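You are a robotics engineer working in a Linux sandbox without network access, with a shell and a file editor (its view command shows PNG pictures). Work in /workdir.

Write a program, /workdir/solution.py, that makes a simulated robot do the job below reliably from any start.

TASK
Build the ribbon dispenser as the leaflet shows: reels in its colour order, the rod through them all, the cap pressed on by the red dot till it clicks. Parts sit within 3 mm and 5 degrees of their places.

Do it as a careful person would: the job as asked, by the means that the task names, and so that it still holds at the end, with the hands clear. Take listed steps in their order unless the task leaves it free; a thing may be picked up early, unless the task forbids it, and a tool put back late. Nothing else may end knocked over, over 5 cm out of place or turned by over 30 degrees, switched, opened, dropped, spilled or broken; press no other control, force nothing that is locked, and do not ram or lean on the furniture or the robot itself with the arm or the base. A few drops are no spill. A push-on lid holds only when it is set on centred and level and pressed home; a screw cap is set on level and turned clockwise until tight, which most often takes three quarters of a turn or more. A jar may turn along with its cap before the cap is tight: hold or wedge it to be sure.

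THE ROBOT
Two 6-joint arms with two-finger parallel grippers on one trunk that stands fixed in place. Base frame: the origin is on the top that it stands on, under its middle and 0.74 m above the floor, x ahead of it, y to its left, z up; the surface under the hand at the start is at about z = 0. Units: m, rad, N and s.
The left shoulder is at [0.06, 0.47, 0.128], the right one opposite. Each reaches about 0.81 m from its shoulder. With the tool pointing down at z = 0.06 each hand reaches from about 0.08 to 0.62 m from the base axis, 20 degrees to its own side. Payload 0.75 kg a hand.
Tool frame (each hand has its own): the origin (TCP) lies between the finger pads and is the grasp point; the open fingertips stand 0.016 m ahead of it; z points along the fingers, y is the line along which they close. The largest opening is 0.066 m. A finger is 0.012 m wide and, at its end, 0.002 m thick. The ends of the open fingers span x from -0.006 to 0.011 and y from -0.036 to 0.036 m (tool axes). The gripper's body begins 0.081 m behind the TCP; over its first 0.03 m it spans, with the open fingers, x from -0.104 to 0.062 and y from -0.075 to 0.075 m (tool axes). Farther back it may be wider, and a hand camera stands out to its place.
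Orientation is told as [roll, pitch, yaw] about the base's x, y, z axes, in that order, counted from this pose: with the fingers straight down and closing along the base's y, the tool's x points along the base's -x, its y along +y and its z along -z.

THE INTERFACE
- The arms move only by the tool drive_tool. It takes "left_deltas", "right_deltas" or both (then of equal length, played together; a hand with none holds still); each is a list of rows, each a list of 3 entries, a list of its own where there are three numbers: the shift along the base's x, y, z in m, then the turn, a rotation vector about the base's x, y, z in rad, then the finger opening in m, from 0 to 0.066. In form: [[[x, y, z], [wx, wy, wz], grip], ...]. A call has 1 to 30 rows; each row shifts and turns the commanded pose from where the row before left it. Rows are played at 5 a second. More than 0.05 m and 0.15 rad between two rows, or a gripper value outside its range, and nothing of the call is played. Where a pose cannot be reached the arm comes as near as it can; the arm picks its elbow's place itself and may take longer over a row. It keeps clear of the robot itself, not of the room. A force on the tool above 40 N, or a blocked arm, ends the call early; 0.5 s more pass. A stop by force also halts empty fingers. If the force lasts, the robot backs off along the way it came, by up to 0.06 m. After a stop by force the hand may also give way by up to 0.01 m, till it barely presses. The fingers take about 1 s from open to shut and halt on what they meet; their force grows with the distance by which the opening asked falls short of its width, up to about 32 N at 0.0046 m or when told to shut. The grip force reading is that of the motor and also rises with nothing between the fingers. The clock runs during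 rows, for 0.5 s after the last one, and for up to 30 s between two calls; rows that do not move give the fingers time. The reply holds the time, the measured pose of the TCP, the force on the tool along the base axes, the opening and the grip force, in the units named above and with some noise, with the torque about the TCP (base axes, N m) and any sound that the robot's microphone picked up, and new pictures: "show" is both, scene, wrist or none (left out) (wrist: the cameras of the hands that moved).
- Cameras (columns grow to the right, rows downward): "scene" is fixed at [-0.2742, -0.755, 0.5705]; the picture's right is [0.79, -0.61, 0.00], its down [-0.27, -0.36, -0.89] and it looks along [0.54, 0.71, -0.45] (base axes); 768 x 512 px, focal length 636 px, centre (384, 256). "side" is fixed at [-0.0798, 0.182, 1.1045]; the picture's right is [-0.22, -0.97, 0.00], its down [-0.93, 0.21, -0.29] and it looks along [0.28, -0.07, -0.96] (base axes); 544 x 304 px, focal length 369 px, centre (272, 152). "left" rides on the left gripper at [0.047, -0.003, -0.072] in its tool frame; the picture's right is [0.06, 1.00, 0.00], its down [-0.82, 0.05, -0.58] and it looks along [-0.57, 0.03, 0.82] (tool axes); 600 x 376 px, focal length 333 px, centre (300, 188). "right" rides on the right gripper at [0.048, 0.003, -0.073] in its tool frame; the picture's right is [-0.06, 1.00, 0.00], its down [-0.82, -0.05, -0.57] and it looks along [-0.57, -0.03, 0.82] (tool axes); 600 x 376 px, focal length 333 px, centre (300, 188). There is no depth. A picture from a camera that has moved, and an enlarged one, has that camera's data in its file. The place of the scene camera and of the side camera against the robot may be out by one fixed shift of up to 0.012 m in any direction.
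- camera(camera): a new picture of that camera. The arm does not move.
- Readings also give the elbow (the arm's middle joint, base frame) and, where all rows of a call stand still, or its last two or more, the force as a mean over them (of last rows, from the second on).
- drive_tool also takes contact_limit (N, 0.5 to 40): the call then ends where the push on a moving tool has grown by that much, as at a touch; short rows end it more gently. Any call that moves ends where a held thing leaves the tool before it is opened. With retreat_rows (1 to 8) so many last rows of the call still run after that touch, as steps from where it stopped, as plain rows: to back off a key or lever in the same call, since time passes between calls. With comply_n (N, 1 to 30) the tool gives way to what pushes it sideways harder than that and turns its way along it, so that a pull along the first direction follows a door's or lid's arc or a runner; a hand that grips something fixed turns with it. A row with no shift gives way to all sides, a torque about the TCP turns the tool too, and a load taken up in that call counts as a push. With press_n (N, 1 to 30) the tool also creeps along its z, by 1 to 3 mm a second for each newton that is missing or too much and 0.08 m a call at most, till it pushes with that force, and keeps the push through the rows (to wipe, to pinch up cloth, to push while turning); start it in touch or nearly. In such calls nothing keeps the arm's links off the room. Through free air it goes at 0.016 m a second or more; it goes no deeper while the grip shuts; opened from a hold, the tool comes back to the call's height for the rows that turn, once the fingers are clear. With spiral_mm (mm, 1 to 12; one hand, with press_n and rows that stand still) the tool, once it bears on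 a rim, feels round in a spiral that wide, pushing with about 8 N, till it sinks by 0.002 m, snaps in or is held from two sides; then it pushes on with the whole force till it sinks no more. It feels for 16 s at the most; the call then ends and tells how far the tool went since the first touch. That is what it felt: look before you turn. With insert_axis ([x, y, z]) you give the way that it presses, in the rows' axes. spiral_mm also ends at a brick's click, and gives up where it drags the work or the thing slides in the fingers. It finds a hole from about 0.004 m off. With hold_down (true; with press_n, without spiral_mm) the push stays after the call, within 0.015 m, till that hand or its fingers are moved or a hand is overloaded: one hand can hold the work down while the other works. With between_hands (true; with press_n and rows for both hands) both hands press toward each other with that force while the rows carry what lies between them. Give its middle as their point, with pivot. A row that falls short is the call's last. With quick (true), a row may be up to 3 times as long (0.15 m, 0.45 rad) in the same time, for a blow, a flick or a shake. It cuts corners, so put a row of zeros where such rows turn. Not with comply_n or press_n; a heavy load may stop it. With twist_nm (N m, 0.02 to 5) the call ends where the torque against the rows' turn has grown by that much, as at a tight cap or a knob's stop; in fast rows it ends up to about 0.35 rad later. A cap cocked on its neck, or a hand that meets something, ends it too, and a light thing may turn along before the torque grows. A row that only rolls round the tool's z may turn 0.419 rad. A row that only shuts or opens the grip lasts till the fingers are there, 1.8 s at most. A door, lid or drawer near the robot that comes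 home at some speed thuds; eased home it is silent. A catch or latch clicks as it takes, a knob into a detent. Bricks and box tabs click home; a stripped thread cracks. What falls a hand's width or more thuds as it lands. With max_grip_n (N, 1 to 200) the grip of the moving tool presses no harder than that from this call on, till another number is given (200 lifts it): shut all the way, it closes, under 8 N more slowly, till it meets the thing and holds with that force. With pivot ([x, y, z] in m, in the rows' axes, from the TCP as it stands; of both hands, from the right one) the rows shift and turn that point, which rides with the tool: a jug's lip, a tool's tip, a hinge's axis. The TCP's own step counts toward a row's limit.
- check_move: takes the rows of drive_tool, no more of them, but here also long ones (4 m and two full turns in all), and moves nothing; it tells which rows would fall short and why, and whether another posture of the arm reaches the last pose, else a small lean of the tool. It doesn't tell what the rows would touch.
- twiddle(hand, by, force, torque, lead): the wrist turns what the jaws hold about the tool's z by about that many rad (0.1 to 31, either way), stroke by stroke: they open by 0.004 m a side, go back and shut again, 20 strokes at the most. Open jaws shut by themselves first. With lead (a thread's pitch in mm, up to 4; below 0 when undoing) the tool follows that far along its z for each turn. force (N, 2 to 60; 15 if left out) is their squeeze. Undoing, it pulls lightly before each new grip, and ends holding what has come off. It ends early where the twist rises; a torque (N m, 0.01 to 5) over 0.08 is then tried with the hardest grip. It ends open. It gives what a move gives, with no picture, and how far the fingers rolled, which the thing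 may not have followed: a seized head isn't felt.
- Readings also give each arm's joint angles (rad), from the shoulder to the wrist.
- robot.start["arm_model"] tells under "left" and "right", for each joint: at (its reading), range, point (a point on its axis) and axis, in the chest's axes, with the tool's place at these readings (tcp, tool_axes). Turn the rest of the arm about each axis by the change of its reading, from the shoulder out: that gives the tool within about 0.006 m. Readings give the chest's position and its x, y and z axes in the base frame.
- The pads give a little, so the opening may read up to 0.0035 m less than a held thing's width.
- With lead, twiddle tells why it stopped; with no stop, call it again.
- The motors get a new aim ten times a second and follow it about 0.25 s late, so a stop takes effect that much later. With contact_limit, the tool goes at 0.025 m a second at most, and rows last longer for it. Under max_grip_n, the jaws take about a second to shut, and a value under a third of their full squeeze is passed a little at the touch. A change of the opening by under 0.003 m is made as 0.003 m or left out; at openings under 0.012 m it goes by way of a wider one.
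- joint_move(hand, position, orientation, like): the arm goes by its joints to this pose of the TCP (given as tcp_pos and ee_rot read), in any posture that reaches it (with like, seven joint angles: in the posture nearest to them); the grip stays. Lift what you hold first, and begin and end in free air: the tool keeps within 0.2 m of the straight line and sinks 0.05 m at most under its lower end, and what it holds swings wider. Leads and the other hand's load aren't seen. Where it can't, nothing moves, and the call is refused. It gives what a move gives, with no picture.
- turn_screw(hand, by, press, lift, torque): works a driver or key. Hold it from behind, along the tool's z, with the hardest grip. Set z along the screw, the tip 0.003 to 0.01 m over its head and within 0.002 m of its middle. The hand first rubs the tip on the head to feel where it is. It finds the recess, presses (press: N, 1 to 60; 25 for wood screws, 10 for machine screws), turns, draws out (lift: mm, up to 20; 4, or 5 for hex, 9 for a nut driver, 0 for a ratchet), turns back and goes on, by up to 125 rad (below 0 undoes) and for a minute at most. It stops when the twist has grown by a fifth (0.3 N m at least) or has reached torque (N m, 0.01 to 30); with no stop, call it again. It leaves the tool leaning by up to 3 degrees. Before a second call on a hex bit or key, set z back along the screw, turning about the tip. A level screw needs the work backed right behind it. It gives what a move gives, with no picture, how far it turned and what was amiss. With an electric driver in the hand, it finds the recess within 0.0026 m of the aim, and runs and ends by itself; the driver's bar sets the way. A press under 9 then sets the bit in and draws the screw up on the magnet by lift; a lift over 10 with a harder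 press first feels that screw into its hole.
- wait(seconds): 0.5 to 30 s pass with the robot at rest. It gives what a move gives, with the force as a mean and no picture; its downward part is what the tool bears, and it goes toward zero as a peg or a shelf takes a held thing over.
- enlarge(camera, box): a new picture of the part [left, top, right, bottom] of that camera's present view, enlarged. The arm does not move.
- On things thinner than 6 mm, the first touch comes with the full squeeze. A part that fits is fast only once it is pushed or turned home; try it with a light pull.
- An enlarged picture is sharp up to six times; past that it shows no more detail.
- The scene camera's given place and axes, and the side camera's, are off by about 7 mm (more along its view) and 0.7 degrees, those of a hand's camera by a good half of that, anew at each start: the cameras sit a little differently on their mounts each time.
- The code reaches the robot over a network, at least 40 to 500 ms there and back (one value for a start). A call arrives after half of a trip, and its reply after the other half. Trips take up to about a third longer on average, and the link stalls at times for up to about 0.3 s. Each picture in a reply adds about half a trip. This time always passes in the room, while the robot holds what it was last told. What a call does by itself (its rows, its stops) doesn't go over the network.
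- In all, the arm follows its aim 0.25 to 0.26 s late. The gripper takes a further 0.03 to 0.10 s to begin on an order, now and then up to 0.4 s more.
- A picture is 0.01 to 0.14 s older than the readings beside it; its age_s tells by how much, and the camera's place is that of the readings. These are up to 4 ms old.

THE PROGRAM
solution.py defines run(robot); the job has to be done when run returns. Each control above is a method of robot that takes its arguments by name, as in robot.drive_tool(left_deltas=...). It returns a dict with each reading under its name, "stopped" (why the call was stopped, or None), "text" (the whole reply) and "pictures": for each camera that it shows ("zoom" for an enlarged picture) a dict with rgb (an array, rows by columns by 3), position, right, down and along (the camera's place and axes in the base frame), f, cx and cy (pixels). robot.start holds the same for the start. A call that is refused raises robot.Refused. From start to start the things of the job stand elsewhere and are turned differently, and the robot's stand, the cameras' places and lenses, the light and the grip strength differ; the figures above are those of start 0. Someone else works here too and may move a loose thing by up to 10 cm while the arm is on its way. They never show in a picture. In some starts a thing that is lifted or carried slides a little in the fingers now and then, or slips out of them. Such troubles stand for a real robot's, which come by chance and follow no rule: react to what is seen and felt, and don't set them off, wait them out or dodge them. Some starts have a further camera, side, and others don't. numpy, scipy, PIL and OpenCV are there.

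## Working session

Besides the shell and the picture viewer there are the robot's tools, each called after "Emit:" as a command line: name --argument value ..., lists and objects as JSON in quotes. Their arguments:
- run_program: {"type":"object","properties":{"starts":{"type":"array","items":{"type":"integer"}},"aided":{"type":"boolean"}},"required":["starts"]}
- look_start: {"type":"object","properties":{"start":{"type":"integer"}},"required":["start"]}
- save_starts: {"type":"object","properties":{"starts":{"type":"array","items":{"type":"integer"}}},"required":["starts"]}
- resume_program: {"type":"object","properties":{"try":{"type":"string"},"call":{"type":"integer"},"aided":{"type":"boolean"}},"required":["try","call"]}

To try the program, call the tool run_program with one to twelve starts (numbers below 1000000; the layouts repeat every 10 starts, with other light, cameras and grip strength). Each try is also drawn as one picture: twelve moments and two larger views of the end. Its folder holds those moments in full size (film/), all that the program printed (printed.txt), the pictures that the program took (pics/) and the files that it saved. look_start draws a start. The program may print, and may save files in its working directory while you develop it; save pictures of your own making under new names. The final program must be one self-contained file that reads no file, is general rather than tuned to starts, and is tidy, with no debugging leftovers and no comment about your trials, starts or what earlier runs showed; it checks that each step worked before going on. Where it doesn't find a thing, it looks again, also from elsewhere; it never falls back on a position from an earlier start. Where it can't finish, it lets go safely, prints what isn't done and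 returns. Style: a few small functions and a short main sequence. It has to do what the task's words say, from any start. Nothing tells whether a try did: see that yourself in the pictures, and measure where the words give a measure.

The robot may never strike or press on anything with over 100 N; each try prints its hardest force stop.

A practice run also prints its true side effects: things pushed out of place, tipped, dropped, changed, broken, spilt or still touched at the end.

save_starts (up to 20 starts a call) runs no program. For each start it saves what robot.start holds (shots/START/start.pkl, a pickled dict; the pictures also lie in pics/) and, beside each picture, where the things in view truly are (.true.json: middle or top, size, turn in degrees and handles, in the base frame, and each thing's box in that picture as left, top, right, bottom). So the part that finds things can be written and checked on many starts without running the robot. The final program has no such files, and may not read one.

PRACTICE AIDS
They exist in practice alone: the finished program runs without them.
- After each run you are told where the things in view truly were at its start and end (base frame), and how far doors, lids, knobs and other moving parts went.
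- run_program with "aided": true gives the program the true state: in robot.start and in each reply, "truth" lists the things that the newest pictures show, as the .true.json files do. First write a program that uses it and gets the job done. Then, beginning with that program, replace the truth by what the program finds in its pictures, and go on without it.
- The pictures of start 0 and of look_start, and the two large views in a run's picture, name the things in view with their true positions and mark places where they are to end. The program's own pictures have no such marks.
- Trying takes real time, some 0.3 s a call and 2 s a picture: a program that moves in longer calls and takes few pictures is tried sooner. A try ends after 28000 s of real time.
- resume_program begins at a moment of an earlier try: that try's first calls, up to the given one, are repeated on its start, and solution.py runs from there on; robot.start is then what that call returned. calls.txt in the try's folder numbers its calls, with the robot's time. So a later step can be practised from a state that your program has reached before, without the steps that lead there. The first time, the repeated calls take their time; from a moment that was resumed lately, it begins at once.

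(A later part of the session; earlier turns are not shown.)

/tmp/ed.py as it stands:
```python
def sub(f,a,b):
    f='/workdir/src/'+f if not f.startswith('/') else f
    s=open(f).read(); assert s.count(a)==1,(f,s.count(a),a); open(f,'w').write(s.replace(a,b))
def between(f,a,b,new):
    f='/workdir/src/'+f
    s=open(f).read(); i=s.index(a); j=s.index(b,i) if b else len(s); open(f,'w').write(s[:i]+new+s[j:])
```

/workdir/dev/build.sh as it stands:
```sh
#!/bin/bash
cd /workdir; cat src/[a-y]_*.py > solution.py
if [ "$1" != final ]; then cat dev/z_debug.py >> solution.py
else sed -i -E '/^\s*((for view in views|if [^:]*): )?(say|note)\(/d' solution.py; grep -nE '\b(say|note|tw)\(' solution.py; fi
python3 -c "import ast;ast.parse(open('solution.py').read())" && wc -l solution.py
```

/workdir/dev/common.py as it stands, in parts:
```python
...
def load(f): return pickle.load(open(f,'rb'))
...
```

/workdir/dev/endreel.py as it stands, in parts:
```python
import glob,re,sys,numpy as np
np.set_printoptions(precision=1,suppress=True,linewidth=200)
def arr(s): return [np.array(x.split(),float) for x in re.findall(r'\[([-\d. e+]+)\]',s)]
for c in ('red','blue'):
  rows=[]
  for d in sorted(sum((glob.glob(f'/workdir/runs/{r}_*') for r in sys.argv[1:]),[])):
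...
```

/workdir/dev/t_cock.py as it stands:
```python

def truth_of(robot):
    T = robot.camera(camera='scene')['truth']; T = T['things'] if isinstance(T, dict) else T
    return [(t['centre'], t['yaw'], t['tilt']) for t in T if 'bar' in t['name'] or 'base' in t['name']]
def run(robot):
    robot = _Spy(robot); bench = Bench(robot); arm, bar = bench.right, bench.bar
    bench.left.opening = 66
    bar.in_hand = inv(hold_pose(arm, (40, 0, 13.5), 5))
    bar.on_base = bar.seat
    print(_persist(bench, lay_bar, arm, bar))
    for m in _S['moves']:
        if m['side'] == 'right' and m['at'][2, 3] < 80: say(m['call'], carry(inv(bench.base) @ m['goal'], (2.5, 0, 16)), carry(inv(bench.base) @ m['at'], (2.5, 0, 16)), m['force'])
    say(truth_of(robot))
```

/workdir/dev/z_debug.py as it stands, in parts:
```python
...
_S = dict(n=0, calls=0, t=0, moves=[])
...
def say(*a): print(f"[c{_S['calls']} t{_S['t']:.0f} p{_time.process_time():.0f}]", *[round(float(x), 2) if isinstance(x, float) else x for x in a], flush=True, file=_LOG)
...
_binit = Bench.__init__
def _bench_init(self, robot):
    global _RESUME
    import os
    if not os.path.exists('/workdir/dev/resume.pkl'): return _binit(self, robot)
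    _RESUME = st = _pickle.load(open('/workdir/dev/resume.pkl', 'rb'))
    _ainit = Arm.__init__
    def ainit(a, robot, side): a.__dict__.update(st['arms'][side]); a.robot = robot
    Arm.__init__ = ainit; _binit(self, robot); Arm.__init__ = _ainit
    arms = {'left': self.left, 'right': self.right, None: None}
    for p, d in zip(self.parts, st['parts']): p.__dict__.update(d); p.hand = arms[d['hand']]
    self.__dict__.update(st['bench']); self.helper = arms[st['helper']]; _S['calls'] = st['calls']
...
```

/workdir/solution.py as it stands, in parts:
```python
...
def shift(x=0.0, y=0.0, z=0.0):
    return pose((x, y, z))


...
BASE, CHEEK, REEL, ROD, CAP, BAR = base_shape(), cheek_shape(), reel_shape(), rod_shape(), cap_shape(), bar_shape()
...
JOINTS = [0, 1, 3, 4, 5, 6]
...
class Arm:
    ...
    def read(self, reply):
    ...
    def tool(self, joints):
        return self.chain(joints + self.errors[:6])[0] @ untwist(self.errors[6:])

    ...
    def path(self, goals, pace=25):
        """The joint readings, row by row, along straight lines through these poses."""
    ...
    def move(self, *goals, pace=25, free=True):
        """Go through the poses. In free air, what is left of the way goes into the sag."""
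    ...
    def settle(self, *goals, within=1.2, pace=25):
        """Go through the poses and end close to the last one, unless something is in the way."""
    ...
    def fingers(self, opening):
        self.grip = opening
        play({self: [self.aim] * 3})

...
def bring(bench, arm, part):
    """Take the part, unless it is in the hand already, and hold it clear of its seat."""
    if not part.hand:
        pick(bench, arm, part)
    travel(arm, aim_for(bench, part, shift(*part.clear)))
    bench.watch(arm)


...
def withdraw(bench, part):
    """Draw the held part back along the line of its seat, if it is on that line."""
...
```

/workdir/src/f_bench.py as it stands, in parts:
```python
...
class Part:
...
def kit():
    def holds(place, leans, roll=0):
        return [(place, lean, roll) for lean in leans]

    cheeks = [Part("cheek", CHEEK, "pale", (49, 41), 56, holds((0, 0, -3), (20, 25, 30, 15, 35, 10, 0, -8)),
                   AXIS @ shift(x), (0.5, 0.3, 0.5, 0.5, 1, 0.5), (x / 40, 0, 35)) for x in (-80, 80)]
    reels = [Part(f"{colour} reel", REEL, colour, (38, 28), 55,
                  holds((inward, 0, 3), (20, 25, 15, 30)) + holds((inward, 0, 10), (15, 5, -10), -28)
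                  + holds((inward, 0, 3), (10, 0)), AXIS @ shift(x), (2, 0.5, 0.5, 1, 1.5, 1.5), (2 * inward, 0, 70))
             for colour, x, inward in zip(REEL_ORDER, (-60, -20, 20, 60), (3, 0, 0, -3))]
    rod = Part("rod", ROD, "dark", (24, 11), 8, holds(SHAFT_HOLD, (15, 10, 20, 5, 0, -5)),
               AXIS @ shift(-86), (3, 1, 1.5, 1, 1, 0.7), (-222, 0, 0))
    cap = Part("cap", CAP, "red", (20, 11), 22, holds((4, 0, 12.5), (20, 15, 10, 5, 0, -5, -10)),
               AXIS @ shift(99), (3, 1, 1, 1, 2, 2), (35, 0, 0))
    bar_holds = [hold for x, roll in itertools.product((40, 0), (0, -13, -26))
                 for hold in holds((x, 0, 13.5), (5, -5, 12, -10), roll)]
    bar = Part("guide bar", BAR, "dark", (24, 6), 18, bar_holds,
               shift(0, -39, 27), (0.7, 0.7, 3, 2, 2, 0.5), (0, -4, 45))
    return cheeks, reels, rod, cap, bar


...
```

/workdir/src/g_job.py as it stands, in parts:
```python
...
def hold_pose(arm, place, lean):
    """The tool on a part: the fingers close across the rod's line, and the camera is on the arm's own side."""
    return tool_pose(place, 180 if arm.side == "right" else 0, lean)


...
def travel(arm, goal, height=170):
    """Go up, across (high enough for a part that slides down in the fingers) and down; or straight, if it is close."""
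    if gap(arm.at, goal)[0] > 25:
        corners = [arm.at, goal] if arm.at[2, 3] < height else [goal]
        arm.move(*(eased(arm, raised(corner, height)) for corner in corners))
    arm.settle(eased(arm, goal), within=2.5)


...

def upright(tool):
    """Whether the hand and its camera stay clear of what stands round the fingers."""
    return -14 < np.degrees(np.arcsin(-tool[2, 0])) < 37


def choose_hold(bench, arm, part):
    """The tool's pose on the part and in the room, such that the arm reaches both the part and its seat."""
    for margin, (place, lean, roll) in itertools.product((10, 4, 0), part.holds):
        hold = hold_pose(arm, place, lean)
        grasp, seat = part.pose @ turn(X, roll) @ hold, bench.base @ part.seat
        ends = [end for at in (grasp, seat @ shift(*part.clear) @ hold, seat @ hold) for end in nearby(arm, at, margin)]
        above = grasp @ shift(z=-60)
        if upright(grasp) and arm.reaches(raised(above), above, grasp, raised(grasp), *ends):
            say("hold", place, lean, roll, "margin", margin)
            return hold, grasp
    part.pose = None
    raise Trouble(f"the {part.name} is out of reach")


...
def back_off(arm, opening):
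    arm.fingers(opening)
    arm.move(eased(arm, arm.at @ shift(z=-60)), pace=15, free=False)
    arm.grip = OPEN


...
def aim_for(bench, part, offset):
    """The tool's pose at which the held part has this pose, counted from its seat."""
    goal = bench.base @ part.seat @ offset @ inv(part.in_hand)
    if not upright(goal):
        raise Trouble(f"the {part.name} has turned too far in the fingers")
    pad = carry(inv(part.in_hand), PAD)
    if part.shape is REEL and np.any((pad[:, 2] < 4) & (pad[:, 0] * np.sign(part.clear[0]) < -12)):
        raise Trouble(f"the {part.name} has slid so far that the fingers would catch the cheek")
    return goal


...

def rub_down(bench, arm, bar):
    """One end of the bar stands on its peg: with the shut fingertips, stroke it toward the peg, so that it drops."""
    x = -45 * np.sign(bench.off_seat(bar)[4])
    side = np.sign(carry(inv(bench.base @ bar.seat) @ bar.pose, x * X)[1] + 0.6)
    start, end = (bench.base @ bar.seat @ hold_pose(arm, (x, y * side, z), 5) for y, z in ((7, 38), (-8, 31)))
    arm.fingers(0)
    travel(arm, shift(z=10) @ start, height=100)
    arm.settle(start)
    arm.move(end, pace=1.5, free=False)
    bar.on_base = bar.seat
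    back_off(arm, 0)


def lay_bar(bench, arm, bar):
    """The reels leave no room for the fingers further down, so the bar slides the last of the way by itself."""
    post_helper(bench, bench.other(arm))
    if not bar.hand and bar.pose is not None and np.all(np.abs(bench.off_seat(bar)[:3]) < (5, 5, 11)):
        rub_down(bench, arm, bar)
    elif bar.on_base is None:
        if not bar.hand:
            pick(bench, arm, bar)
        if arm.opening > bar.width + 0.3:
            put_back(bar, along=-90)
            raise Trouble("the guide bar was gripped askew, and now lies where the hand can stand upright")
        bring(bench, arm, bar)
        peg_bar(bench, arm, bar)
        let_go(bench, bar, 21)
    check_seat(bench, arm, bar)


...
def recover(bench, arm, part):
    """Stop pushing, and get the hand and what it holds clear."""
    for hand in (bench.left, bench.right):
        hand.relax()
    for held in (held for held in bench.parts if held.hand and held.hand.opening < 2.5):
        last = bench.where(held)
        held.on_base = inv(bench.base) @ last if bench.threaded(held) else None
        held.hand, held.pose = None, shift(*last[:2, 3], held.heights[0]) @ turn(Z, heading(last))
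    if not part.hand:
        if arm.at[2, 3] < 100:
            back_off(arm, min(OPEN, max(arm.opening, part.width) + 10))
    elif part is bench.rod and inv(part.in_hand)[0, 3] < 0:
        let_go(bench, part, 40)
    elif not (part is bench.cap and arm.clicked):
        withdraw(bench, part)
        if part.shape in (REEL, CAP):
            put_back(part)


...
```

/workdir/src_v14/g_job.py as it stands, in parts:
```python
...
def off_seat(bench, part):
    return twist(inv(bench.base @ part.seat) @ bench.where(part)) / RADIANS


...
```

```bash
cd /workdir && grep -v -e learn -e '#' runs/049_start7000/log.txt | cut -c1-220
```

```text
[c450 t735 p10] placed guide bar 0.9 [-0.98 -1.57  7.31 -0.41 -4.71 -0.77]
[c454 t750 p20] placed guide bar 0.91 [-0.73 -1.54  7.05 -0.65 -5.3  -0.92]
[c454 t750 p20] TROUBLE guide bar the guide bar is not in its place
[c470 t784 p31] placed guide bar 0.89 [-0.72 -1.37  7.47 -3.66 -4.7  -0.69]
[c474 t799 p40] placed guide bar 0.89 [-0.13 -1.25  6.75 -3.27 -4.9  -0.48]
[c474 t799 p40] TROUBLE guide bar the guide bar is not in its place
[c490 t833 p50] placed guide bar 0.92 [-0.59 -1.35  7.91 -5.43 -5.02 -0.81]
[c501 t858 p60] placed guide bar 0.9 [-0.02 -1.31  7.92 -4.68 -5.25 -0.86]
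[c501 t858 p60] TROUBLE guide bar the guide bar is not in its place
[c517 t892 p70] placed guide bar 0.88 [-0.41 -0.8   7.36 -3.16 -4.41 -0.1 ]
[c527 t915 p80] placed guide bar 0.9 [-0.05 -1.13  7.57 -3.74 -5.18 -0.74]
[c527 t915 p80] TROUBLE guide bar the guide bar is not in its place
[c541 t947 p90] placed guide bar 0.9 [-0.34 -0.92  7.84 -4.39 -4.91 -0.58]
[c552 t973 p100] placed guide bar 0.93 [-0.29 -1.04  8.05 -3.8  -5.24 -0.29]
[c552 t973 p100] TROUBLE guide bar the guide bar is not in its place
[c552 t973 p100] 461 [ 46.7  -45.47  59.47] [ 47.77 -45.86  59.75] [-0.2  4.5  0.1]
[c552 t973 p100] 462 [ 46.69 -45.58  49.47] [ 47.24 -45.32  48.35] [-0.1 -0.5 -0.5]
[c552 t973 p100] 463 [ 46.69 -45.58  49.47] [ 45.81 -46.04  48.14] [1.  6.1 0.9]
[c552 t973 p100] 464 [ 46.69 -45.58  49.47] [ 47.37 -44.82  48.86] [-0.4 -2.2 -2.4]
[c552 t973 p100] 465 [ 46.66 -30.71  42.21] [ 44.03 -32.8   46.94] [-0.2  5.4  3.1]
[c552 t973 p100] 481 [ 45.32 -46.35  60.87] [ 44.74 -47.46  59.19] [-1.7 -7.6 -2.9]
[c552 t973 p100] 482 [ 45.32 -46.46  50.88] [ 44.1  -46.87  49.98] [0.7 4.7 0.6]
[c552 t973 p100] 483 [ 45.32 -46.46  50.88] [ 45.3  -45.93  50.18] [-0.1 -3.2 -4. ]
[c552 t973 p100] 484 [ 45.44 -31.61  43.56] [ 44.92 -33.27  47.06] [-1.4 -3.4 -0.9]
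[c552 t973 p100] 508 [ 45.31 -45.78  58.86] [ 45.44 -45.65  58.49] [1.  6.9 1.3]
[c552 t973 p100] 509 [ 45.3  -45.89  48.86] [ 45.81 -45.68  48.18] [0.9 4.3 0.6]
[c552 t973 p100] 510 [ 45.17 -30.95  41.73] [ 42.47 -32.75  46.75] [-1.1  0.6  2.9]
[c552 t973 p100] 534 [ 44.98 -45.84  59.19] [ 44.83 -45.02  57.41] [ 1.2 10.7  1.4]
[c552 t973 p100] 535 [ 44.98 -45.95  49.19] [ 45.57 -46.    49.22] [ 0.2  1.3 -0.9]
[c552 t973 p100] 536 [ 44.87 -31.01  42.06] [ 41.51 -34.72  46.34] [-3.5 -5.1  2.8]
[c553 t973 p100] [([0.203, 0.035, 0.018], -93.0, 0), ([0.163, 0.038, 0.035], -94.0, 6)]
```

```bash
cd /workdir && python3 - <<'E'
exec(open('/tmp/ed.py').read())
between('g_job.py','def rub_down(','def lay_bar(','''def sway_down(bench, arm, bar):
    """One end of the bar stands on its peg: sway that end loosely between the fingertips, so that it drops."""
    x = -40 * np.sign(bench.off_seat(bar)[4])
    tips = bench.base @ bar.seat @ hold_pose(arm, (x, 0, 29), 5)
    arm.grip = 27
    travel(arm, tips @ shift(z=-15), height=100)
    arm.settle(tips, pace=5)
    arm.fingers(20)
    arm.move(tips @ shift(y=4), tips @ shift(y=-4), tips, pace=1, free=False)
    bar.on_base = bar.seat
    back_off(arm, 24)


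''')
sub('g_job.py','        rub_down(bench','        sway_down(bench')
E
dev/build.sh && cat dev/t_cock.py >> solution.py
```

```text
1493 solution.py
```

Emit:
resume_program --try "045_start7000" --call 446 --aided true

```text
start 7000: the program ran to its end; ended at 793 s after 29 calls; force stops 0; side effects: none; picture: runs/050_start7000/film.png
truly, at the start (base frame, m): dispenser base middle [0.202, 0.037, 0.018], turned -94.0 degrees; dispenser cheek middle [0.211, -0.124, 0.043], turned -104.0 degrees; dispenser cheek middle [0.196, -0.182, 0.043], turned -104.0 degrees; red satin reel middle [0.249, 0.284, 0.038], turned -61.0 degrees; yellow satin reel middle [0.19, 0.389, 0.038], turned -61.0 degrees; green satin reel middle [0.278, 0.232, 0.038], turned -61.0 degrees; blue satin reel middle [0.219, 0.336, 0.038], turned -61.0 degrees; guide bar middle [0.171, -0.279, 0.024], turned -104.0 degrees; reel rod middle [0.029, 0.167, 0.024], turned 10.0 degrees; red rod cap middle [-0.001, -0.175, 0.02], turned 123.0 degrees; reel cradle middle [0.234, 0.31, 0.008], turned -61.0 degrees; parts board middle [0.188, -0.216, 0.009], turned -104.0 degrees; leaflet middle [0.47, 0.051, 0.133], turned -88.0 degrees; rod rest middle [0.03, 0.163, 0.012], turned -80.0 degrees; orange overlock cone middle [0.53, 0.505, 0.051], turned -90.0 degrees
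truly, at the end (base frame, m): dispenser base middle [0.202, 0.035, 0.018], turned -94.0 degrees; dispenser cheek middle [0.207, -0.045, 0.042], turned -94.0 degrees; dispenser cheek middle [0.217, 0.114, 0.042], turned -94.0 degrees; red satin reel middle [0.216, 0.094, 0.048], turned -94.0 degrees; yellow satin reel middle [0.214, 0.053, 0.048], turned -94.0 degrees; green satin reel middle [0.211, 0.014, 0.048], turned -94.0 degrees; blue satin reel middle [0.209, -0.026, 0.048], turned -94.0 degrees; guide bar middle [0.164, 0.037, 0.027], turned -94.0 degrees; reel rod middle [0.213, 0.041, 0.048], turned -4.0 degrees; rod rest middle [0.029, 0.163, 0.012], turned -80.0 degrees; parts board middle [0.188, -0.216, 0.009], turned -104.0 degrees; cap rest middle [-0.002, -0.175, 0.006], turned -57.0 degrees; reel cradle middle [0.233, 0.309, 0.008], turned -61.0 degrees; leaflet middle [0.47, 0.051, 0.133], turned -88.0 degrees
Trouble with the guide bar: the guide bar is not in its place
True
```

```bash
cd /workdir && grep -v -e learn -e '#' runs/050_start7000/log.txt | cut -c1-220
```

```text
[c450 t735 p10] placed guide bar 0.9 [-0.99 -1.63  7.39 -0.41 -4.73 -0.81]
[c459 t758 p20] placed guide bar 0.9 [-0.07 -1.61  7.19  0.17 -5.1  -0.92]
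[c459 t758 p20] TROUBLE guide bar the guide bar is not in its place
[c474 t792 p21] placed guide bar 0.92 [ 0.21 -0.68  0.51  0.2   0.12  0.05]
[c474 t792 p21] 465 [ 42.61 -38.22  56.81] [ 45.18 -37.91  55.41] [-1.2 -0.5 -0.8]
[c474 t792 p21] 466 [ 42.61 -38.22  56.81] [ 43.77 -37.53  56.17] [-0.8 -7.1 -2. ]
[c474 t792 p21] 467 [ 41.39 -38.62  41.86] [ 42.09 -39.36  41.37] [ 0.  -4.7 -1.8]
[c474 t792 p21] 469 [ 41.39 -38.62  41.86] [ 40.9  -38.69  43.13] [-1.4 -7.3 -1.2]
[c475 t792 p21] [([0.202, 0.035, 0.018], -94.0, 0), ([0.164, 0.037, 0.027], -94.0, 0)]
```

```bash
cd /workdir && rm dev/resume.pkl && mkdir -p dev/resume && python3 - <<'E'
exec(open('/tmp/ed.py').read())
sub('/workdir/dev/z_debug.py','''    if not os.path.exists('/workdir/dev/resume.pkl'): return _binit(self, robot)
    _RESUME = st = _pickle.load(open('/workdir/dev/resume.pkl', 'rb'))
''','''    import glob
    if robot.start['time_s'] < 1: return _binit(self, robot)
    states = [_pickle.load(open(f, 'rb')) for f in glob.glob('/workdir/dev/resume/*.pkl')]
    _RESUME = st = min(states, key=lambda s: sum(np.abs(s['arms'][k]['joints'] - np.array(robot.start[f'{k}_joint angles'])[JOINTS]).sum() for k in s['arms']))
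''')
E
for r in 7000 7606 7707 7303; do cp runs/045_start$r/state9.pkl dev/resume/$r.pkl; done
cat > dev/t_peg.py <<'E'

_peg = peg_bar
def peg_bar(bench, arm, bar):
    random = np.random.default_rng(1)
    for i in range(6):
        _peg(bench, arm, bar)
        T = _S['truth']; T = T['things'] if isinstance(T, dict) else T
        say('PEGGED', [(t['centre'], t['yaw'], t['tilt']) for t in T if 'bar' in t['name'] or 'base' in t['name']])
        withdraw(bench, bar)
        arm.move(shift(*random.uniform(-15, 15, 2), 25) @ arm.at)
        bring(bench, arm, bar)
    _peg(bench, arm, bar)
E
dev/build.sh && cat dev/t_peg.py >> solution.py
```

```text
1495 solution.py
```

Emit:
resume_program --try "045_start7000" --call 368 --aided true

```text
start 7000: the program ran to its end; ended at 1751 s after 801 calls; force stops 0; side effects: none; picture: runs/051_start7000/film.png
truly, at the start (base frame, m): dispenser base middle [0.202, 0.037, 0.018], turned -94.0 degrees; dispenser cheek middle [0.211, -0.124, 0.043], turned -104.0 degrees; dispenser cheek middle [0.196, -0.182, 0.043], turned -104.0 degrees; red satin reel middle [0.249, 0.284, 0.038], turned -61.0 degrees; yellow satin reel middle [0.19, 0.389, 0.038], turned -61.0 degrees; green satin reel middle [0.278, 0.232, 0.038], turned -61.0 degrees; blue satin reel middle [0.219, 0.336, 0.038], turned -61.0 degrees; guide bar middle [0.171, -0.279, 0.024], turned -104.0 degrees; reel rod middle [0.029, 0.167, 0.024], turned 10.0 degrees; red rod cap middle [-0.001, -0.175, 0.02], turned 123.0 degrees; reel cradle middle [0.234, 0.31, 0.008], turned -61.0 degrees; parts board middle [0.188, -0.216, 0.009], turned -104.0 degrees; leaflet middle [0.47, 0.051, 0.133], turned -88.0 degrees; rod rest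 middle [0.03, 0.163, 0.012], turned -80.0 degrees; orange overlock cone middle [0.53, 0.505, 0.051], turned -90.0 degrees
truly, at the end (base frame, m): dispenser base middle [0.212, 0.037, 0.018], turned -89.0 degrees; dispenser cheek middle [0.224, -0.043, 0.042], turned -89.0 degrees; dispenser cheek middle [0.22, 0.117, 0.042], turned -89.0 degrees; red satin reel middle [0.221, 0.096, 0.048], turned -89.0 degrees; yellow satin reel middle [0.222, 0.056, 0.048], turned -89.0 degrees; green satin reel middle [0.222, 0.016, 0.048], turned -89.0 degrees; blue satin reel middle [0.223, -0.021, 0.048], turned -89.0 degrees; guide bar middle [0.17, -0.279, 0.024], turned -105.0 degrees; reel rod middle [0.222, 0.042, 0.048], turned 1.0 degrees; red rod cap middle [0.224, -0.063, 0.048], turned -179.0 degrees; reel cradle middle [0.233, 0.309, 0.008], turned -61.0 degrees; parts board middle [0.189, -0.208, 0.009], turned -105.0 degrees; teal overlock cone middle [0.55, 0.58, 0.051], turned -90.0 degrees; rod rest middle [0.029, 0.163, 0.012], turned -80.0 degrees
Trouble with the guide bar: the guide bar does not go onto its pegs
Trouble with the guide bar: the guide bar does not go onto its pegs
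Trouble with the guide bar: the guide bar does not go onto its pegs
Trouble with the guide bar: the guide bar does not go onto its pegs
Trouble with the guide bar: the guide bar does not go onto its pegs
Not done: guide bar
```

Emit:
resume_program --try "045_start7606" --call 345 --aided true

```text
start 7606: the program ran to its end; ended at 854 s after 144 calls; force stops 0; side effects: none; picture: runs/052_start7606/film.png
truly, at the start (base frame, m): dispenser base middle [0.181, 0.062, 0.018], turned -87.0 degrees; dispenser cheek middle [0.186, -0.1, 0.043], turned -91.0 degrees; dispenser cheek middle [0.184, -0.16, 0.043], turned -91.0 degrees; red satin reel middle [0.188, 0.317, 0.038], turned -101.0 degrees; yellow satin reel middle [0.211, 0.435, 0.038], turned -101.0 degrees; green satin reel middle [0.177, 0.258, 0.038], turned -101.0 degrees; blue satin reel middle [0.2, 0.376, 0.038], turned -101.0 degrees; guide bar middle [0.183, -0.26, 0.024], turned -91.0 degrees; reel rod middle [0.01, 0.242, 0.024], turned 7.0 degrees; red rod cap middle [0.098, -0.172, 0.02], turned 127.0 degrees; reel cradle middle [0.194, 0.347, 0.008], turned -101.0 degrees; orange overlock cone middle [0.53, 0.505, 0.051], turned -90.0 degrees; teal overlock cone middle [0.55, 0.58, 0.051], turned -90.0 degrees; parts board middle [0.184, -0.195, 0.009], turned -91.0 degrees; leaflet middle [0.433, 0.012, 0.133], turned -108.0 degrees; rod rest middle [0.011, 0.237, 0.012], turned -83.0 degrees
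truly, at the end (base frame, m): dispenser base middle [0.18, 0.054, 0.018], turned -87.0 degrees; dispenser cheek middle [0.195, -0.026, 0.042], turned -87.0 degrees; dispenser cheek middle [0.186, 0.134, 0.042], turned -87.0 degrees; red satin reel middle [0.187, 0.113, 0.048], turned -87.0 degrees; yellow satin reel middle [0.189, 0.073, 0.048], turned -87.0 degrees; green satin reel middle [0.191, 0.033, 0.048], turned -87.0 degrees; blue satin reel middle [0.193, -0.006, 0.048], turned -87.0 degrees; guide bar middle [0.141, 0.051, 0.027], turned -87.0 degrees; reel rod middle [0.19, 0.06, 0.048], turned 3.0 degrees; red rod cap middle [0.196, -0.044, 0.048], turned -178.0 degrees; reel cradle middle [0.193, 0.347, 0.008], turned -101.0 degrees; orange overlock cone middle [0.53, 0.505, 0.051], turned -90.0 degrees; parts board middle [0.181, -0.194, 0.009], turned -92.0 degrees; teal overlock cone middle [0.55, 0.58, 0.051], turned -90.0 degrees; cap rest middle [0.097, -0.172, 0.006], turned -53.0 degrees; rod rest middle [0.011, 0.237, 0.012], turned -83.0 degrees
Done.
```

Emit:
resume_program --try "045_start7707" --call 367 --aided true

```text
start 7707: the program ran to its end; ended at 1060 s after 161 calls; force stops 0; side effects: none; picture: runs/053_start7707/film.png
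truly, at the start (base frame, m): dispenser base middle [0.204, -0.039, 0.018], turned -83.0 degrees; dispenser cheek middle [0.232, -0.254, 0.043], turned -81.0 degrees; dispenser cheek middle [0.242, -0.313, 0.043], turned -81.0 degrees; red satin reel middle [0.233, 0.2, 0.038], turned -88.0 degrees; yellow satin reel middle [0.228, 0.32, 0.038], turned -88.0 degrees; green satin reel middle [0.235, 0.14, 0.038], turned -88.0 degrees; blue satin reel middle [0.23, 0.26, 0.038], turned -88.0 degrees; guide bar middle [0.258, -0.412, 0.024], turned -81.0 degrees; reel rod middle [0.085, 0.222, 0.024], turned -1.0 degrees; red rod cap middle [0.144, -0.329, 0.02], turned 101.0 degrees; leaflet middle [0.447, 0.036, 0.133], turned -97.0 degrees; reel cradle middle [0.231, 0.23, 0.008], turned -88.0 degrees; orange overlock cone middle [0.53, 0.405, 0.051], turned -90.0 degrees; teal overlock cone middle [0.55, 0.48, 0.051], turned -90.0 degrees; rod rest middle [0.086, 0.218, 0.012], turned -91.0 degrees; parts board middle [0.247, -0.348, 0.009], turned -81.0 degrees
truly, at the end (base frame, m): dispenser base middle [0.203, -0.044, 0.018], turned -83.0 degrees; dispenser cheek middle [0.223, -0.122, 0.042], turned -83.0 degrees; dispenser cheek middle [0.204, 0.037, 0.042], turned -83.0 degrees; red satin reel middle [0.206, 0.017, 0.048], turned -83.0 degrees; yellow satin reel middle [0.211, -0.025, 0.048], turned -83.0 degrees; green satin reel middle [0.215, -0.064, 0.048], turned -83.0 degrees; blue satin reel middle [0.22, -0.104, 0.048], turned -83.0 degrees; guide bar middle [0.164, -0.048, 0.027], turned -83.0 degrees; reel rod middle [0.212, -0.037, 0.048], turned 7.0 degrees; red rod cap middle [0.225, -0.141, 0.048], turned 7.0 degrees; parts board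 middle [0.248, -0.347, 0.009], turned -81.0 degrees; cap rest middle [0.144, -0.329, 0.006], turned -79.0 degrees; reel cradle middle [0.23, 0.23, 0.008], turned -88.0 degrees; orange overlock cone middle [0.53, 0.405, 0.051], turned -90.0 degrees; rod rest middle [0.085, 0.218, 0.012], turned -91.0 degrees; teal overlock cone middle [0.55, 0.48, 0.051], turned -90.0 degrees
Done.
```

```bash
cd /workdir && for d in runs/05[1-3]_*; do echo $d; grep -E 'hold|entered|PEGGED|TROUBLE|placed' $d/log.txt | cut -d' ' -f4- | cut -c1-150 | sed 's/guide bar//; s/  */ /g'; done
```

```text
runs/051_start7000
hold (40, 0, 13.5) 5 0 margin 10
entered [-0.01 -0.36 3.8 0.05 -2.99 -0.04] in hand [-37.82 -0.24 23.29 178.91 0.52 -19.75]
PEGGED [([0.202, 0.036, 0.018], -94.0, 0), ([0.163, 0.038, 0.031], -94.0, 3)]
entered [ 1.33 -0.58 9.25 0.48 -0.27 -0.29] in hand [-38.13 -0.23 23.83 178.9 0.52 -19.81]
PEGGED [([0.202, 0.035, 0.018], -94.0, 0), ([0.163, 0.037, 0.036], -94.0, 0)]
entered [-0.28 1.11 13.34 0.15 0.29 -0.02] in hand [ -37.47 -0.29 25.52 -178.38 -0.68 24.07]
entered [ 0.53 -0.98 8.71 0.41 -0.23 -0.22] in hand [-37.5 -0.27 25.53 178.43 0.59 -23.7 ]
PEGGED [([0.202, 0.035, 0.018], -94.0, 0), ([0.163, 0.038, 0.035], -93.0, 0)]
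entered [ 0.52 -1.11 8.1 0.51 -0.18 -0.33] in hand [ -37.48 -0.34 25.49 -178.42 -0.73 23.73]
PEGGED [([0.202, 0.035, 0.018], -94.0, 0), ([0.162, 0.038, 0.034], -94.0, 0)]
entered [ 0.34 0.4 12.08 0.35 0.45 0.02] in hand [ -37.5 -0.31 25.38 -178.42 -0.72 23.73]
entered [ 0.49 -1.09 8.06 0.42 -0.45 -0.34] in hand [ -37.46 -0.31 25.43 -178.42 -0.7 23.72]
PEGGED [([0.201, 0.035, 0.018], -93.0, 0), ([0.162, 0.038, 0.034], -93.0, 0)]
entered [ 0.71 -1.01 9.84 0.06 0.01 -0.23] in hand [ -37.4 -0.36 25.74 -178.34 -0.76 24.25]
PEGGED [([0.201, 0.035, 0.018], -94.0, 0), ([0.162, 0.038, 0.036], -94.0, 0)]
entered [ 0.28 -0.21 13.6 0.34 -0.32 -0.11] in hand [-36.67 -0.22 27.93 177.65 0.51 -28.91]
entered [ 0.39 -0.33 13.66 0.31 -0.32 -0.02] in hand [-36.49 -0.24 28.13 177.52 0.55 -29.73]
entered [ 0.62 -0.38 12.87 0.12 -0.3 -0.24] in hand [-36.41 -0.25 28.36 177.43 0.55 -30.23]
entered [-0.05 -1.18 14.36 0.43 -0.39 -1.1 ] in hand [-36.49 -0.19 27.87 177.56 0.45 -29.37]
entered [-0.23 1.17 13.07 0.2 0.45 0. ] in hand [-36.2 -0.2 27.13 177.5 0.39 -29.73]
entered [-2.64 -1.79 14.69 0.25 -0.24 -0.33] in hand [-36.25 -0.2 27.61 177.42 0.46 -30.23]
entered [ 1.7 -0.99 10.31 0.53 -0.98 -0.67] in hand [-36.25 -0.21 27.2 177.5 0.44 -29.76]
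entered [-3.44 0.52 14.69 0.35 0.1 -0.16] in hand [-36.1 -0.22 27.55 177.33 0.48 -30.76]
TROUBLE the guide bar does not go onto its pegs
entered [ 0.39 -1.08 10.39 0.18 -0.4 -0.36] in hand [-36.1 -0.19 27.46 177.35 0.38 -30.59]
entered [-1.3 0.84 12.53 -0.37 0.04 0.01] in hand [-35.73 -0.23 27.38 177.18 0.49 -31.64]
entered [ 0.7 -1.36 12.95 0.08 0.19 -0.19] in hand [ -35.96 -0.34 27.89 -177.2 -0.74 31.53]
entered [ 0.35 -0.89 12.12 0.03 -0.01 -0.18] in hand [ -35.94 -0.3 27.92 -177.2 -0.68 31.58]
entered [-0.05 -0.65 13.42 0.09 -0.29 0.33] in hand [-35.78 -0.23 28.14 177.05 0.52 -32.37]
entered [ 0.16 -0.5 13.26 0.34 -0.26 0.11] in hand [-35.63 -0.19 28.6 176.86 0.44 -33.38]
entered [ 0.52 -1.26 12.4 0.06 0.51 -0.31] in hand [ -35.65 -0.31 28.57 -176.89 -0.66 33.26]
entered [-5.88 -0.62 13.62 0.25 0.1 0.62] in hand [-34.94 -0.21 28.62 176.42 0.43 -35.58]
TROUBLE the guide bar does not go onto its pegs
entered [ 0.23 -0.99 13.55 0.26 -0.32 -0.1 ] in hand [ -35. -0.34 29.59 -176.25 -0.77 36.46]
entered [-6.91 0.3 14.35 0.24 0.21 -0.02] in hand [-34.42 -0.23 29.5 175.87 0.45 -38.2 ]
entered [-0.42 -1.51 14.06 -0.05 -0.34 0.01] in hand [ -34.83 -0.28 30.83 -175.65 -0.7 39.28]
entered [-2.76 -1.35 14.86 0.12 -0.31 -0.16] in hand [-34.43 -0.19 31.34 175.19 0.46 -41.18]
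entered [ 1.63 -0.86 15.3 -0.08 -0.05 -0.19] in hand [ -34.06 -0.37 31.25 -175.01 -0.83 41.98]
entered [-5.03 -1.51 15.5 0.68 0.02 -0.2 ] in hand [-33.8 -0.27 31.89 174.69 0.64 -43.36]
entered [ 0.15 -2.52 14.71 0.53 0.43 -0.26] in hand [-33.97 -0.24 31.96 174.76 0.59 -43.06]
entered [-2.56 -0.58 14.32 0.13 0.58 -0.09] in hand [-33.66 -0.24 31.51 174.61 0.51 -43.64]
TROUBLE the guide bar does not go onto its pegs
entered [-0.18 -2.87 14.29 0.62 0.24 0.23] in hand [-33.64 -0.22 32.29 174.42 0.53 -44.41]
entered [-0.49 -3.26 14.62 0.57 -0.28 0.83] in hand [-33.02 -0.09 32.87 173.84 0.23 -46.48]
entered [-2.53 -2.17 15.44 0.64 0.39 -0.48] in hand [-32.72 -0.18 33.03 173.64 0.42 -47.36]
entered [-1.84 -2.37 14.6 1.1 -0.28 -0. ] in hand [-32.02 -0.18 33.12 173.32 0.35 -48.56]
entered [-0.77 -0.88 14.72 0.63 -0.32 -0.68] in hand [ -31.96 -0.23 33.01 -173.24 -0.41 48.73]
entered [-2.46 -3.03 16.67 -0.05 1.43 -0.41] in hand [ -31.94 -0.21 33.28 -173.13 -0.41 49.02]
entered [ 1.2 -2.22 14.25 1.04 -0.02 -0.46] in hand [ -31.91 -0.25 33.3 -173.09 -0.46 49.03]
entered [-2.24 -2.07 14.56 0.78 0.62 0.11] in hand [ -31.95 -0.25 33.48 -173. -0.48 49.24]
TROUBLE the guide bar does not go onto its pegs
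entered [-3.53 -2.3 16.19 0.47 1.56 -0.22] in hand [ -31.79 -0.24 33.52 -172.83 -0.43 49.78]
entered [-0.3 -3.8 14.23 -0.29 -0.41 0.55] in hand [ -30.74 -0.25 34.8 -171.76 -0.41 53.37]
entered [-1.95 -3.32 15.85 0.01 0.67 0.26] in hand [ -30.67 -0.27 35.06 -171.6 -0.44 53.68]
entered [-2.99 -3.82 14.46 0.06 -0.3 -0.02] in hand [ -30.66 -0.27 34.98 -171.55 -0.44 53.84]
entered [-3.86 -1.82 14.19 0.93 0.34 -0.47] in hand [ -30.89 -0.21 34.94 -171.56 -0.31 53.83]
entered [-1.41 -2.96 13.73 0.08 -0.26 -0.22] in hand [ -30.46 -0.25 35.3 -171.23 -0.39 54.8 ]
entered [-0.17 -3.22 13.5 0.49 -0.08 0.08] in hand [ -30.46 -0.3 35.37 -171.16 -0.46 54.94]
entered [ 0.65 -4.22 14.51 0.21 0.01 0.34] in hand [ -30.4 -0.29 35.33 -171.1 -0.47 55.14]
TROUBLE the guide bar does not go onto its pegs
runs/052_start7606
hold (40, 0, 13.5) 5 0 margin 10
entered [-0.25 -0.44 6.61 0.05 -0.02 -0.07] in hand [-38.98 -0.02 15.69 179.78 0.06 -8.82]
PEGGED [([0.181, 0.056, 0.018], -88.0, 0), ([0.141, 0.054, 0.034], -88.0, 0)]
entered [-0.75 -0.13 7.06 0.02 0.12 -0.06] in hand [ -38.96 -0.18 15.31 -179.8 -0.44 8.24]
PEGGED [([0.181, 0.056, 0.018], -87.0, 0), ([0.142, 0.054, 0.034], -87.0, 1)]
entered [ 0.1 -0.3 7.16 0.28 0.47 0.02] in hand [ -38.95 -0.21 15.29 -179.8 -0.51 8.32]
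PEGGED [([0.181, 0.056, 0.018], -87.0, 0), ([0.142, 0.053, 0.035], -87.0, 1)]
entered [-0.15 -0.41 7.74 0.12 -0.19 -0.14] in hand [-39.08 -0.2 15.47 179.81 0.47 -8.23]
PEGGED [([0.181, 0.055, 0.018], -87.0, 0), ([0.141, 0.052, 0.035], -87.0, 1)]
entered [ 0.99 -0.35 7.63 -0.19 0.26 0.1 ] in hand [-39.25 -0.19 15.7 179.8 0.44 -8.2 ]
PEGGED [([0.181, 0.054, 0.018], -87.0, 0), ([0.141, 0.052, 0.035], -87.0, 0)]
entered [ 1.35 -0.67 7.85 -0.17 -0.21 -0.07] in hand [-39.35 -0.19 15.88 179.8 0.44 -8.21]
PEGGED [([0.18, 0.054, 0.018], -87.0, 0), ([0.141, 0.052, 0.035], -87.0, 1)]
entered [ 0.07 -0.04 7.77 -0.08 0.18 -0.01] in hand [-39.26 -0.21 15.73 179.79 0.44 -8.2 ]
placed 0.86 [ 0.53 -0.95 0.31 -0.64 0.16 -0.02]
runs/053_start7707
hold (40, 0, 13.5) 5 0 margin 10
entered [ 1.22 -0.48 6.44 -0.05 0.37 0. ] in hand [ -38.61 -0.28 18.06 -179.86 -0.66 6.71]
PEGGED [([0.203, -0.044, 0.018], -83.0, 0), ([0.164, -0.049, 0.034], -83.0, 1)]
entered [ 1.18 -0.41 7.71 -0.14 0.3 0. ] in hand [-38.67 -0.14 19.66 179.74 0.35 -9.62]
PEGGED [([0.203, -0.044, 0.018], -83.0, 0), ([0.164, -0.049, 0.035], -83.0, 0)]
entered [ 1.22 -0.6 7.87 -0.04 0.07 -0.16] in hand [-38.73 -0.17 19.76 179.74 0.43 -9.56]
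PEGGED [([0.203, -0.044, 0.018], -83.0, 0), ([0.164, -0.048, 0.035], -83.0, 0)]
entered [ 0.96 -0.47 7.5 0.09 0.25 -0.08] in hand [-38.75 -0.17 19.47 179.77 0.44 -9. ]
PEGGED [([0.203, -0.044, 0.018], -83.0, 0), ([0.164, -0.048, 0.035], -83.0, 0)]
entered [ 1.3 -0.2 7.32 -0.03 0.55 -0.03] in hand [ -38.76 -0.26 19.01 -179.81 -0.63 8.23]
PEGGED [([0.203, -0.044, 0.018], -83.0, 0), ([0.164, -0.048, 0.035], -83.0, 0)]
entered [ 0.88 -0.7 7.31 0.12 0.15 -0.04] in hand [-38.81 -0.2 19.09 179.81 0.49 -8.22]
PEGGED [([0.203, -0.044, 0.018], -83.0, 0), ([0.164, -0.048, 0.035], -83.0, 0)]
entered [ 1.11 -0.66 7.53 0.14 0.12 -0.15] in hand [-38.57 -0.2 21.05 179.6 0.52 -11.84]
placed 0.9 [ 0.06 -1. 0.35 1.29 0.17 -0.32]
```

```bash
cd /workdir && grep -v -e learn -e 'sight' runs/051_start7000/log.txt | awk '!(/#/ && /measure/ && seen[$1]++)' | head -48 | cut -c1-200 | sed 's/guide bar//; s/  */ /g'
```

```text
[c368 t0 p1] STEP 9 call 368
[c373 t601 p1] helper left 45 [ 42.27 232.55 169.99]
[c376 t607 p3] #1 rest ['BOARD 0.89/257 [ 0.1 0.1 0.3 -0.4 -0. -0. ]']
[c376 t607 p3] #2 ['BAR 0.86/133 [-0.3 -1.4 -0.1 1. -0. -0.1]']
[c377 t607 p4] hold (40, 0, 13.5) 5 0 margin 10
[c380 t615 p4] #3 pick [ 0.3 0.4 -1.9 0.1 0.5 -0.1] z 23.8 ['BAR 0.93/159 [ 0.3 0.4 -1.9 0.1 0.5 -0.1]']
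[c385 t623 p4] grip 16.9 [ 0.42 0.35 -0.14 -0.1 0.07 -0.09]
[c391 t634 p4] #6 measure [ 0.4 0.2 -2.9 -0. -4.5 -0.3] ['BAR 0.92/255 [ 0.4 0.2 -2.9 -0. -4.5 -0.3]']
[c391 t634 p4] truth rel est-true [ 0.08 -0.43 -0.1 ] tilt 4 est pitch 4.23 [0.202, 0.036, 0.018] -94.0
[c397 t642 p5] #10 measure [-0.4 0. -0.4 -0. 0.2 -0.1] ['BAR 0.92/248 [-0.4 0. -0.4 -0. 0.2 -0.1]']
[c397 t642 p5] truth rel est-true [-0.31 -0.38 -0.15] tilt 1 est pitch -0.22 [0.202, 0.036, 0.018] -94.0
[c397 t642 p5] line up [ 0.3 -0.3 17. ] [-0.88 -0.19 -0.15 0.1 0.22 0.15] in hand [ -38.34 -0.23 20.18 -179.39 -0.56 14.66]
[c398 t645 p5] enter [-0.34 -0.5 11.42 0.11 0.51 0.07] [ 1.6 3.4 -0.3]
[c399 t647 p5] lower [-0.24 -0.21 10.38 -0.07 0.47 -0.01] [ 0.3 -1.7 -2.5]
[c400 t649 p5] lower [-0.39 -0.18 8.86 0.2 0.22 -0.07] [-0.4 -1.1 -1.5]
[c401 t650 p5] lower [ 0.15 -0.1 7.09 -0.02 0.47 -0. ] [-1.3 -6.3 -3.3]
[c403 t650 p8] #14 measure [ 0. 0. -3.2 -0. -3.3 0. ] ['BAR 0.88/248 [ 0. 0. -3.2 -0. -3.3 0. ]']
[c403 t650 p8] truth rel est-true [-0.73 -0.31 -0.2 ] tilt 3 est pitch 2.99 [0.202, 0.036, 0.018] -94.0
[c403 t650 p8] entered [-0.01 -0.36 3.8 0.05 -2.99 -0.04] in hand [-37.82 -0.24 23.29 178.91 0.52 -19.75]
[c403 t650 p8] PEGGED [([0.202, 0.036, 0.018], -94.0, 0), ([0.163, 0.038, 0.031], -94.0, 3)]
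[c410 t664 p8] #18 measure [ 0.1 0. -0.1 -0. -0.4 0. ] ['BAR 0.94/257 [ 0.1 0. -0.1 -0. -0.4 0. ]']
[c410 t664 p8] truth rel est-true [0.99 0.04 0.4 ] tilt 1 est pitch 0.17 [0.202, 0.035, 0.018] -94.0
[c420 t678 p9] #22 measure [-0.5 -0. -0.3 0. 0.2 -0.1] ['BAR 0.90/253 [-0.5 -0. -0.3 0. 0.2 -0.1]']
[c420 t678 p9] truth rel est-true [-0.6 0.08 -1.26] tilt 1 est pitch -0.4 [0.202, 0.035, 0.018] -94.0
[c420 t678 p9] line up [ 0.3 -0.3 17. ] [-1.17 0.27 -2.26 0.6 0.4 0.24] in hand [ -38.04 -0.26 23.78 -178.86 -0.64 20.18]
[c424 t682 p10] #26 measure [-0.1 -0. -0.1 -0. 0. 0. ] ['BAR 0.92/256 [-0.1 -0. -0.1 -0. 0. 0. ]']
[c424 t682 p10] truth rel est-true [-0.83 0.18 -0.57] tilt 1 est pitch 0.41 [0.202, 0.035, 0.018] -94.0
[c424 t682 p10] line up [ 0.3 -0.3 17. ] [-0.33 -0.56 0.43 -0.37 -0.41 -0.09] in hand [ -38.08 -0.25 23.91 -178.86 -0.61 20.16]
[c425 t685 p10] enter [-0.05 0.2 7.68 0.15 0.06 -0.03] [1.7 5.9 1.1]
[c427 t685 p10] #30 measure [-0. -0. 0.1 -0. 0.2 0.1] ['BAR 0.94/254 [-0. -0. 0.1 -0. 0.2 0.1]']
[c427 t685 p10] truth rel est-true [ 0.6 -0.54 0.25] tilt 0 est pitch 0.27 [0.202, 0.035, 0.018] -94.0
[c427 t685 p10] entered [ 1.33 -0.58 9.25 0.48 -0.27 -0.29] in hand [-38.13 -0.23 23.83 178.9 0.52 -19.81]
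[c427 t685 p10] PEGGED [([0.202, 0.035, 0.018], -94.0, 0), ([0.163, 0.037, 0.036], -94.0, 0)]
[c433 t694 p13] #34 measure [ 0.6 -0. -1.8 0. -2.8 0.1] ['BAR 0.89/258 [ 0.6 -0. -1.8 0. -2.8 0.1]']
[c433 t694 p13] truth rel est-true [ 1.42 0.15 -0.07] tilt 3 est pitch 2.19 [0.202, 0.035, 0.018] -93.0
[c443 t710 p14] #38 measure [-0.6 0. -0.4 0. 0.2 -0.1] ['BAR 0.94/254 [-0.6 0. -0.4 0. 0.2 -0.1]']
[c443 t710 p14] truth rel est-true [ 0.89 -0.3 -0.04] tilt 1 est pitch 0.09 [0.202, 0.035, 0.018] -93.0
[c443 t710 p14] line up [ 0.3 -0.3 17. ] [-0.42 0.89 0.96 0.24 -0.09 -0.15] in hand [-37.69 -0.23 26. 178.39 0.56 -23.95]
[c444 t713 p14] enter [-0.79 0.71 13.13 0.07 0.21 -0.06] [ 2.2 2.2 10.7]
[c446 t713 p15] #42 measure [ 0.3 0.1 0.4 0. -0.1 -0.1] ['BAR 0.94/252 [ 0.3 0.1 0.4 0. -0.1 -0.1]']
[c446 t713 p15] truth rel est-true [0.73 0.22 0.34] tilt 0 est pitch -0.29 [0.202, 0.035, 0.018] -93.0
[c446 t713 p15] entered [-0.28 1.11 13.34 0.15 0.29 -0.02] in hand [ -37.47 -0.29 25.52 -178.38 -0.68 24.07]
[c451 t719 p15] #46 measure [-0.1 0. -0.2 0. 0. 0. ] ['BAR 0.93/254 [-0.1 0. -0.2 0. 0. 0. ]']
[c451 t719 p16] truth rel est-true [0.7 0.4 0.33] tilt 0 est pitch -0.02 [0.202, 0.035, 0.018] -94.0
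[c451 t719 p16] line up [ 0.3 -0.3 17. ] [-0.87 0.51 0.33 -0.13 0.02 -0.18] in hand [ -37.54 -0.29 25.72 -178.38 -0.67 24.03]
[c452 t722 p16] enter [ 0.71 -0.6 8.44 -0. 0. 0.1 ] [ 0.6 -1.5 -1. ]
[c453 t723 p16] lower [ 0.3 -0.56 8.24 0.11 -0.01 0.07] [-2.1 -8.4 -1.1]
[c454 t725 p16] lower [ 0.32 -0.69 7.95 -0.05 0.01 -0.11] [-1.7 -6.1 -1.3]
```

```bash
cd /workdir && python3 - <<'E'
exec(open('/tmp/ed.py').read())
sub('f_bench.py','holds((x, 0, 13.5), (5, -5, 12, -10), roll)','holds((x, 0, 13.5), (-4, 0, 5, -10, 10), roll)')
sub('g_job.py','''def upright(tool):
    """Whether the hand and its camera stay clear of what stands round the fingers."""
    return -14 < np.degrees(np.arcsin(-tool[2, 0])) < 37
''','''def upright(tool, part):
    """Whether the hand and its camera stay clear of what stands round the fingers."""
    return -14 < np.degrees(np.arcsin(-tool[2, 0])) < (15 if part.shape is BAR else 37)
''')
sub('g_job.py','upright(grasp)','upright(grasp, part)')
sub('g_job.py','upright(goal)','upright(goal, part)')
sub('g_job.py','if part.shape in (REEL, CAP):\n            put_back','if part.shape in (REEL, CAP, BAR):\n            put_back')
E
dev/build.sh && cat dev/t_peg.py >> solution.py
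```

```text
1495 solution.py
```

Emit:
resume_program --try "045_start7000" --call 368 --aided true

```text
start 7000: the program ran to its end; ended at 830 s after 152 calls; force stops 0; side effects: none; picture: runs/054_start7000/film.png
truly, at the start (base frame, m): dispenser base middle [0.202, 0.037, 0.018], turned -94.0 degrees; dispenser cheek middle [0.211, -0.124, 0.043], turned -104.0 degrees; dispenser cheek middle [0.196, -0.182, 0.043], turned -104.0 degrees; red satin reel middle [0.249, 0.284, 0.038], turned -61.0 degrees; yellow satin reel middle [0.19, 0.389, 0.038], turned -61.0 degrees; green satin reel middle [0.278, 0.232, 0.038], turned -61.0 degrees; blue satin reel middle [0.219, 0.336, 0.038], turned -61.0 degrees; guide bar middle [0.171, -0.279, 0.024], turned -104.0 degrees; reel rod middle [0.029, 0.167, 0.024], turned 10.0 degrees; red rod cap middle [-0.001, -0.175, 0.02], turned 123.0 degrees; reel cradle middle [0.234, 0.31, 0.008], turned -61.0 degrees; parts board middle [0.188, -0.216, 0.009], turned -104.0 degrees; leaflet middle [0.47, 0.051, 0.133], turned -88.0 degrees; rod rest middle [0.03, 0.163, 0.012], turned -80.0 degrees; orange overlock cone middle [0.53, 0.505, 0.051], turned -90.0 degrees
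truly, at the end (base frame, m): dispenser base middle [0.201, 0.033, 0.018], turned -93.0 degrees; dispenser cheek middle [0.206, -0.047, 0.042], turned -93.0 degrees; dispenser cheek middle [0.215, 0.112, 0.042], turned -93.0 degrees; red satin reel middle [0.214, 0.092, 0.048], turned -93.0 degrees; yellow satin reel middle [0.212, 0.051, 0.048], turned -93.0 degrees; green satin reel middle [0.21, 0.012, 0.048], turned -93.0 degrees; blue satin reel middle [0.207, -0.028, 0.048], turned -93.0 degrees; guide bar middle [0.161, 0.036, 0.027], turned -93.0 degrees; reel rod middle [0.211, 0.039, 0.048], turned -3.0 degrees; red rod cap middle [0.205, -0.066, 0.048], turned 177.0 degrees; reel cradle middle [0.233, 0.309, 0.008], turned -61.0 degrees; parts board middle [0.188, -0.216, 0.009], turned -104.0 degrees; orange overlock cone middle [0.53, 0.505, 0.051], turned -90.0 degrees; teal overlock cone middle [0.55, 0.58, 0.051], turned -90.0 degrees; rod rest middle [0.029, 0.163, 0.012], turned -80.0 degrees
Done.
```

Emit:
resume_program --try "045_start7303" --call 426 --aided true

```text
start 7303: the program ran to its end; ended at 1565 s after 417 calls; force stops 0; side effects: none; picture: runs/055_start7303/film.png
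truly, at the start (base frame, m): dispenser base middle [0.176, -0.06, 0.018], turned -63.0 degrees; dispenser cheek middle [0.262, -0.234, 0.043], turned -106.0 degrees; dispenser cheek middle [0.245, -0.292, 0.043], turned -106.0 degrees; red satin reel middle [0.162, 0.17, 0.038], turned -104.0 degrees; yellow satin reel middle [0.191, 0.287, 0.038], turned -104.0 degrees; green satin reel middle [0.147, 0.112, 0.038], turned -104.0 degrees; blue satin reel middle [0.176, 0.228, 0.038], turned -104.0 degrees; guide bar middle [0.217, -0.388, 0.024], turned -106.0 degrees; reel rod middle [0.003, 0.222, 0.024], turned -32.0 degrees; red rod cap middle [0.1, -0.238, 0.02], turned 82.0 degrees; leaflet middle [0.427, -0.042, 0.133], turned -92.0 degrees; reel cradle middle [0.169, 0.199, 0.008], turned -104.0 degrees; cap rest middle [0.1, -0.238, 0.006], turned -98.0 degrees; parts board middle [0.236, -0.325, 0.009], turned -106.0 degrees; orange overlock cone middle [0.53, 0.405, 0.051], turned -90.0 degrees; teal overlock cone middle [0.55, 0.48, 0.051], turned -90.0 degrees
truly, at the end (base frame, m): dispenser base middle [0.177, -0.067, 0.018], turned -62.0 degrees; dispenser cheek middle [0.148, 0.008, 0.042], turned -62.0 degrees; dispenser cheek middle [0.224, -0.133, 0.042], turned -62.0 degrees; red satin reel middle [0.158, -0.011, 0.048], turned -62.0 degrees; yellow satin reel middle [0.176, -0.045, 0.048], turned -62.0 degrees; green satin reel middle [0.195, -0.08, 0.048], turned -62.0 degrees; blue satin reel middle [0.215, -0.117, 0.048], turned -62.0 degrees; guide bar middle [0.142, -0.085, 0.027], turned -62.0 degrees; reel rod middle [0.183, -0.058, 0.048], turned 28.0 degrees; red rod cap middle [0.233, -0.15, 0.048], turned 28.0 degrees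; parts board middle [0.236, -0.325, 0.009], turned -105.0 degrees; reel cradle middle [0.167, 0.2, 0.008], turned -104.0 degrees; orange overlock cone middle [0.53, 0.405, 0.051], turned -90.0 degrees; cap rest middle [0.1, -0.238, 0.006], turned -98.0 degrees; teal overlock cone middle [0.55, 0.48, 0.051], turned -90.0 degrees; rod rest middle [0.0, 0.219, 0.012], turned -122.0 degrees
Trouble with the guide bar: the guide bar does not go onto its pegs
Trouble with the guide bar: the right hand met something
Done.
```

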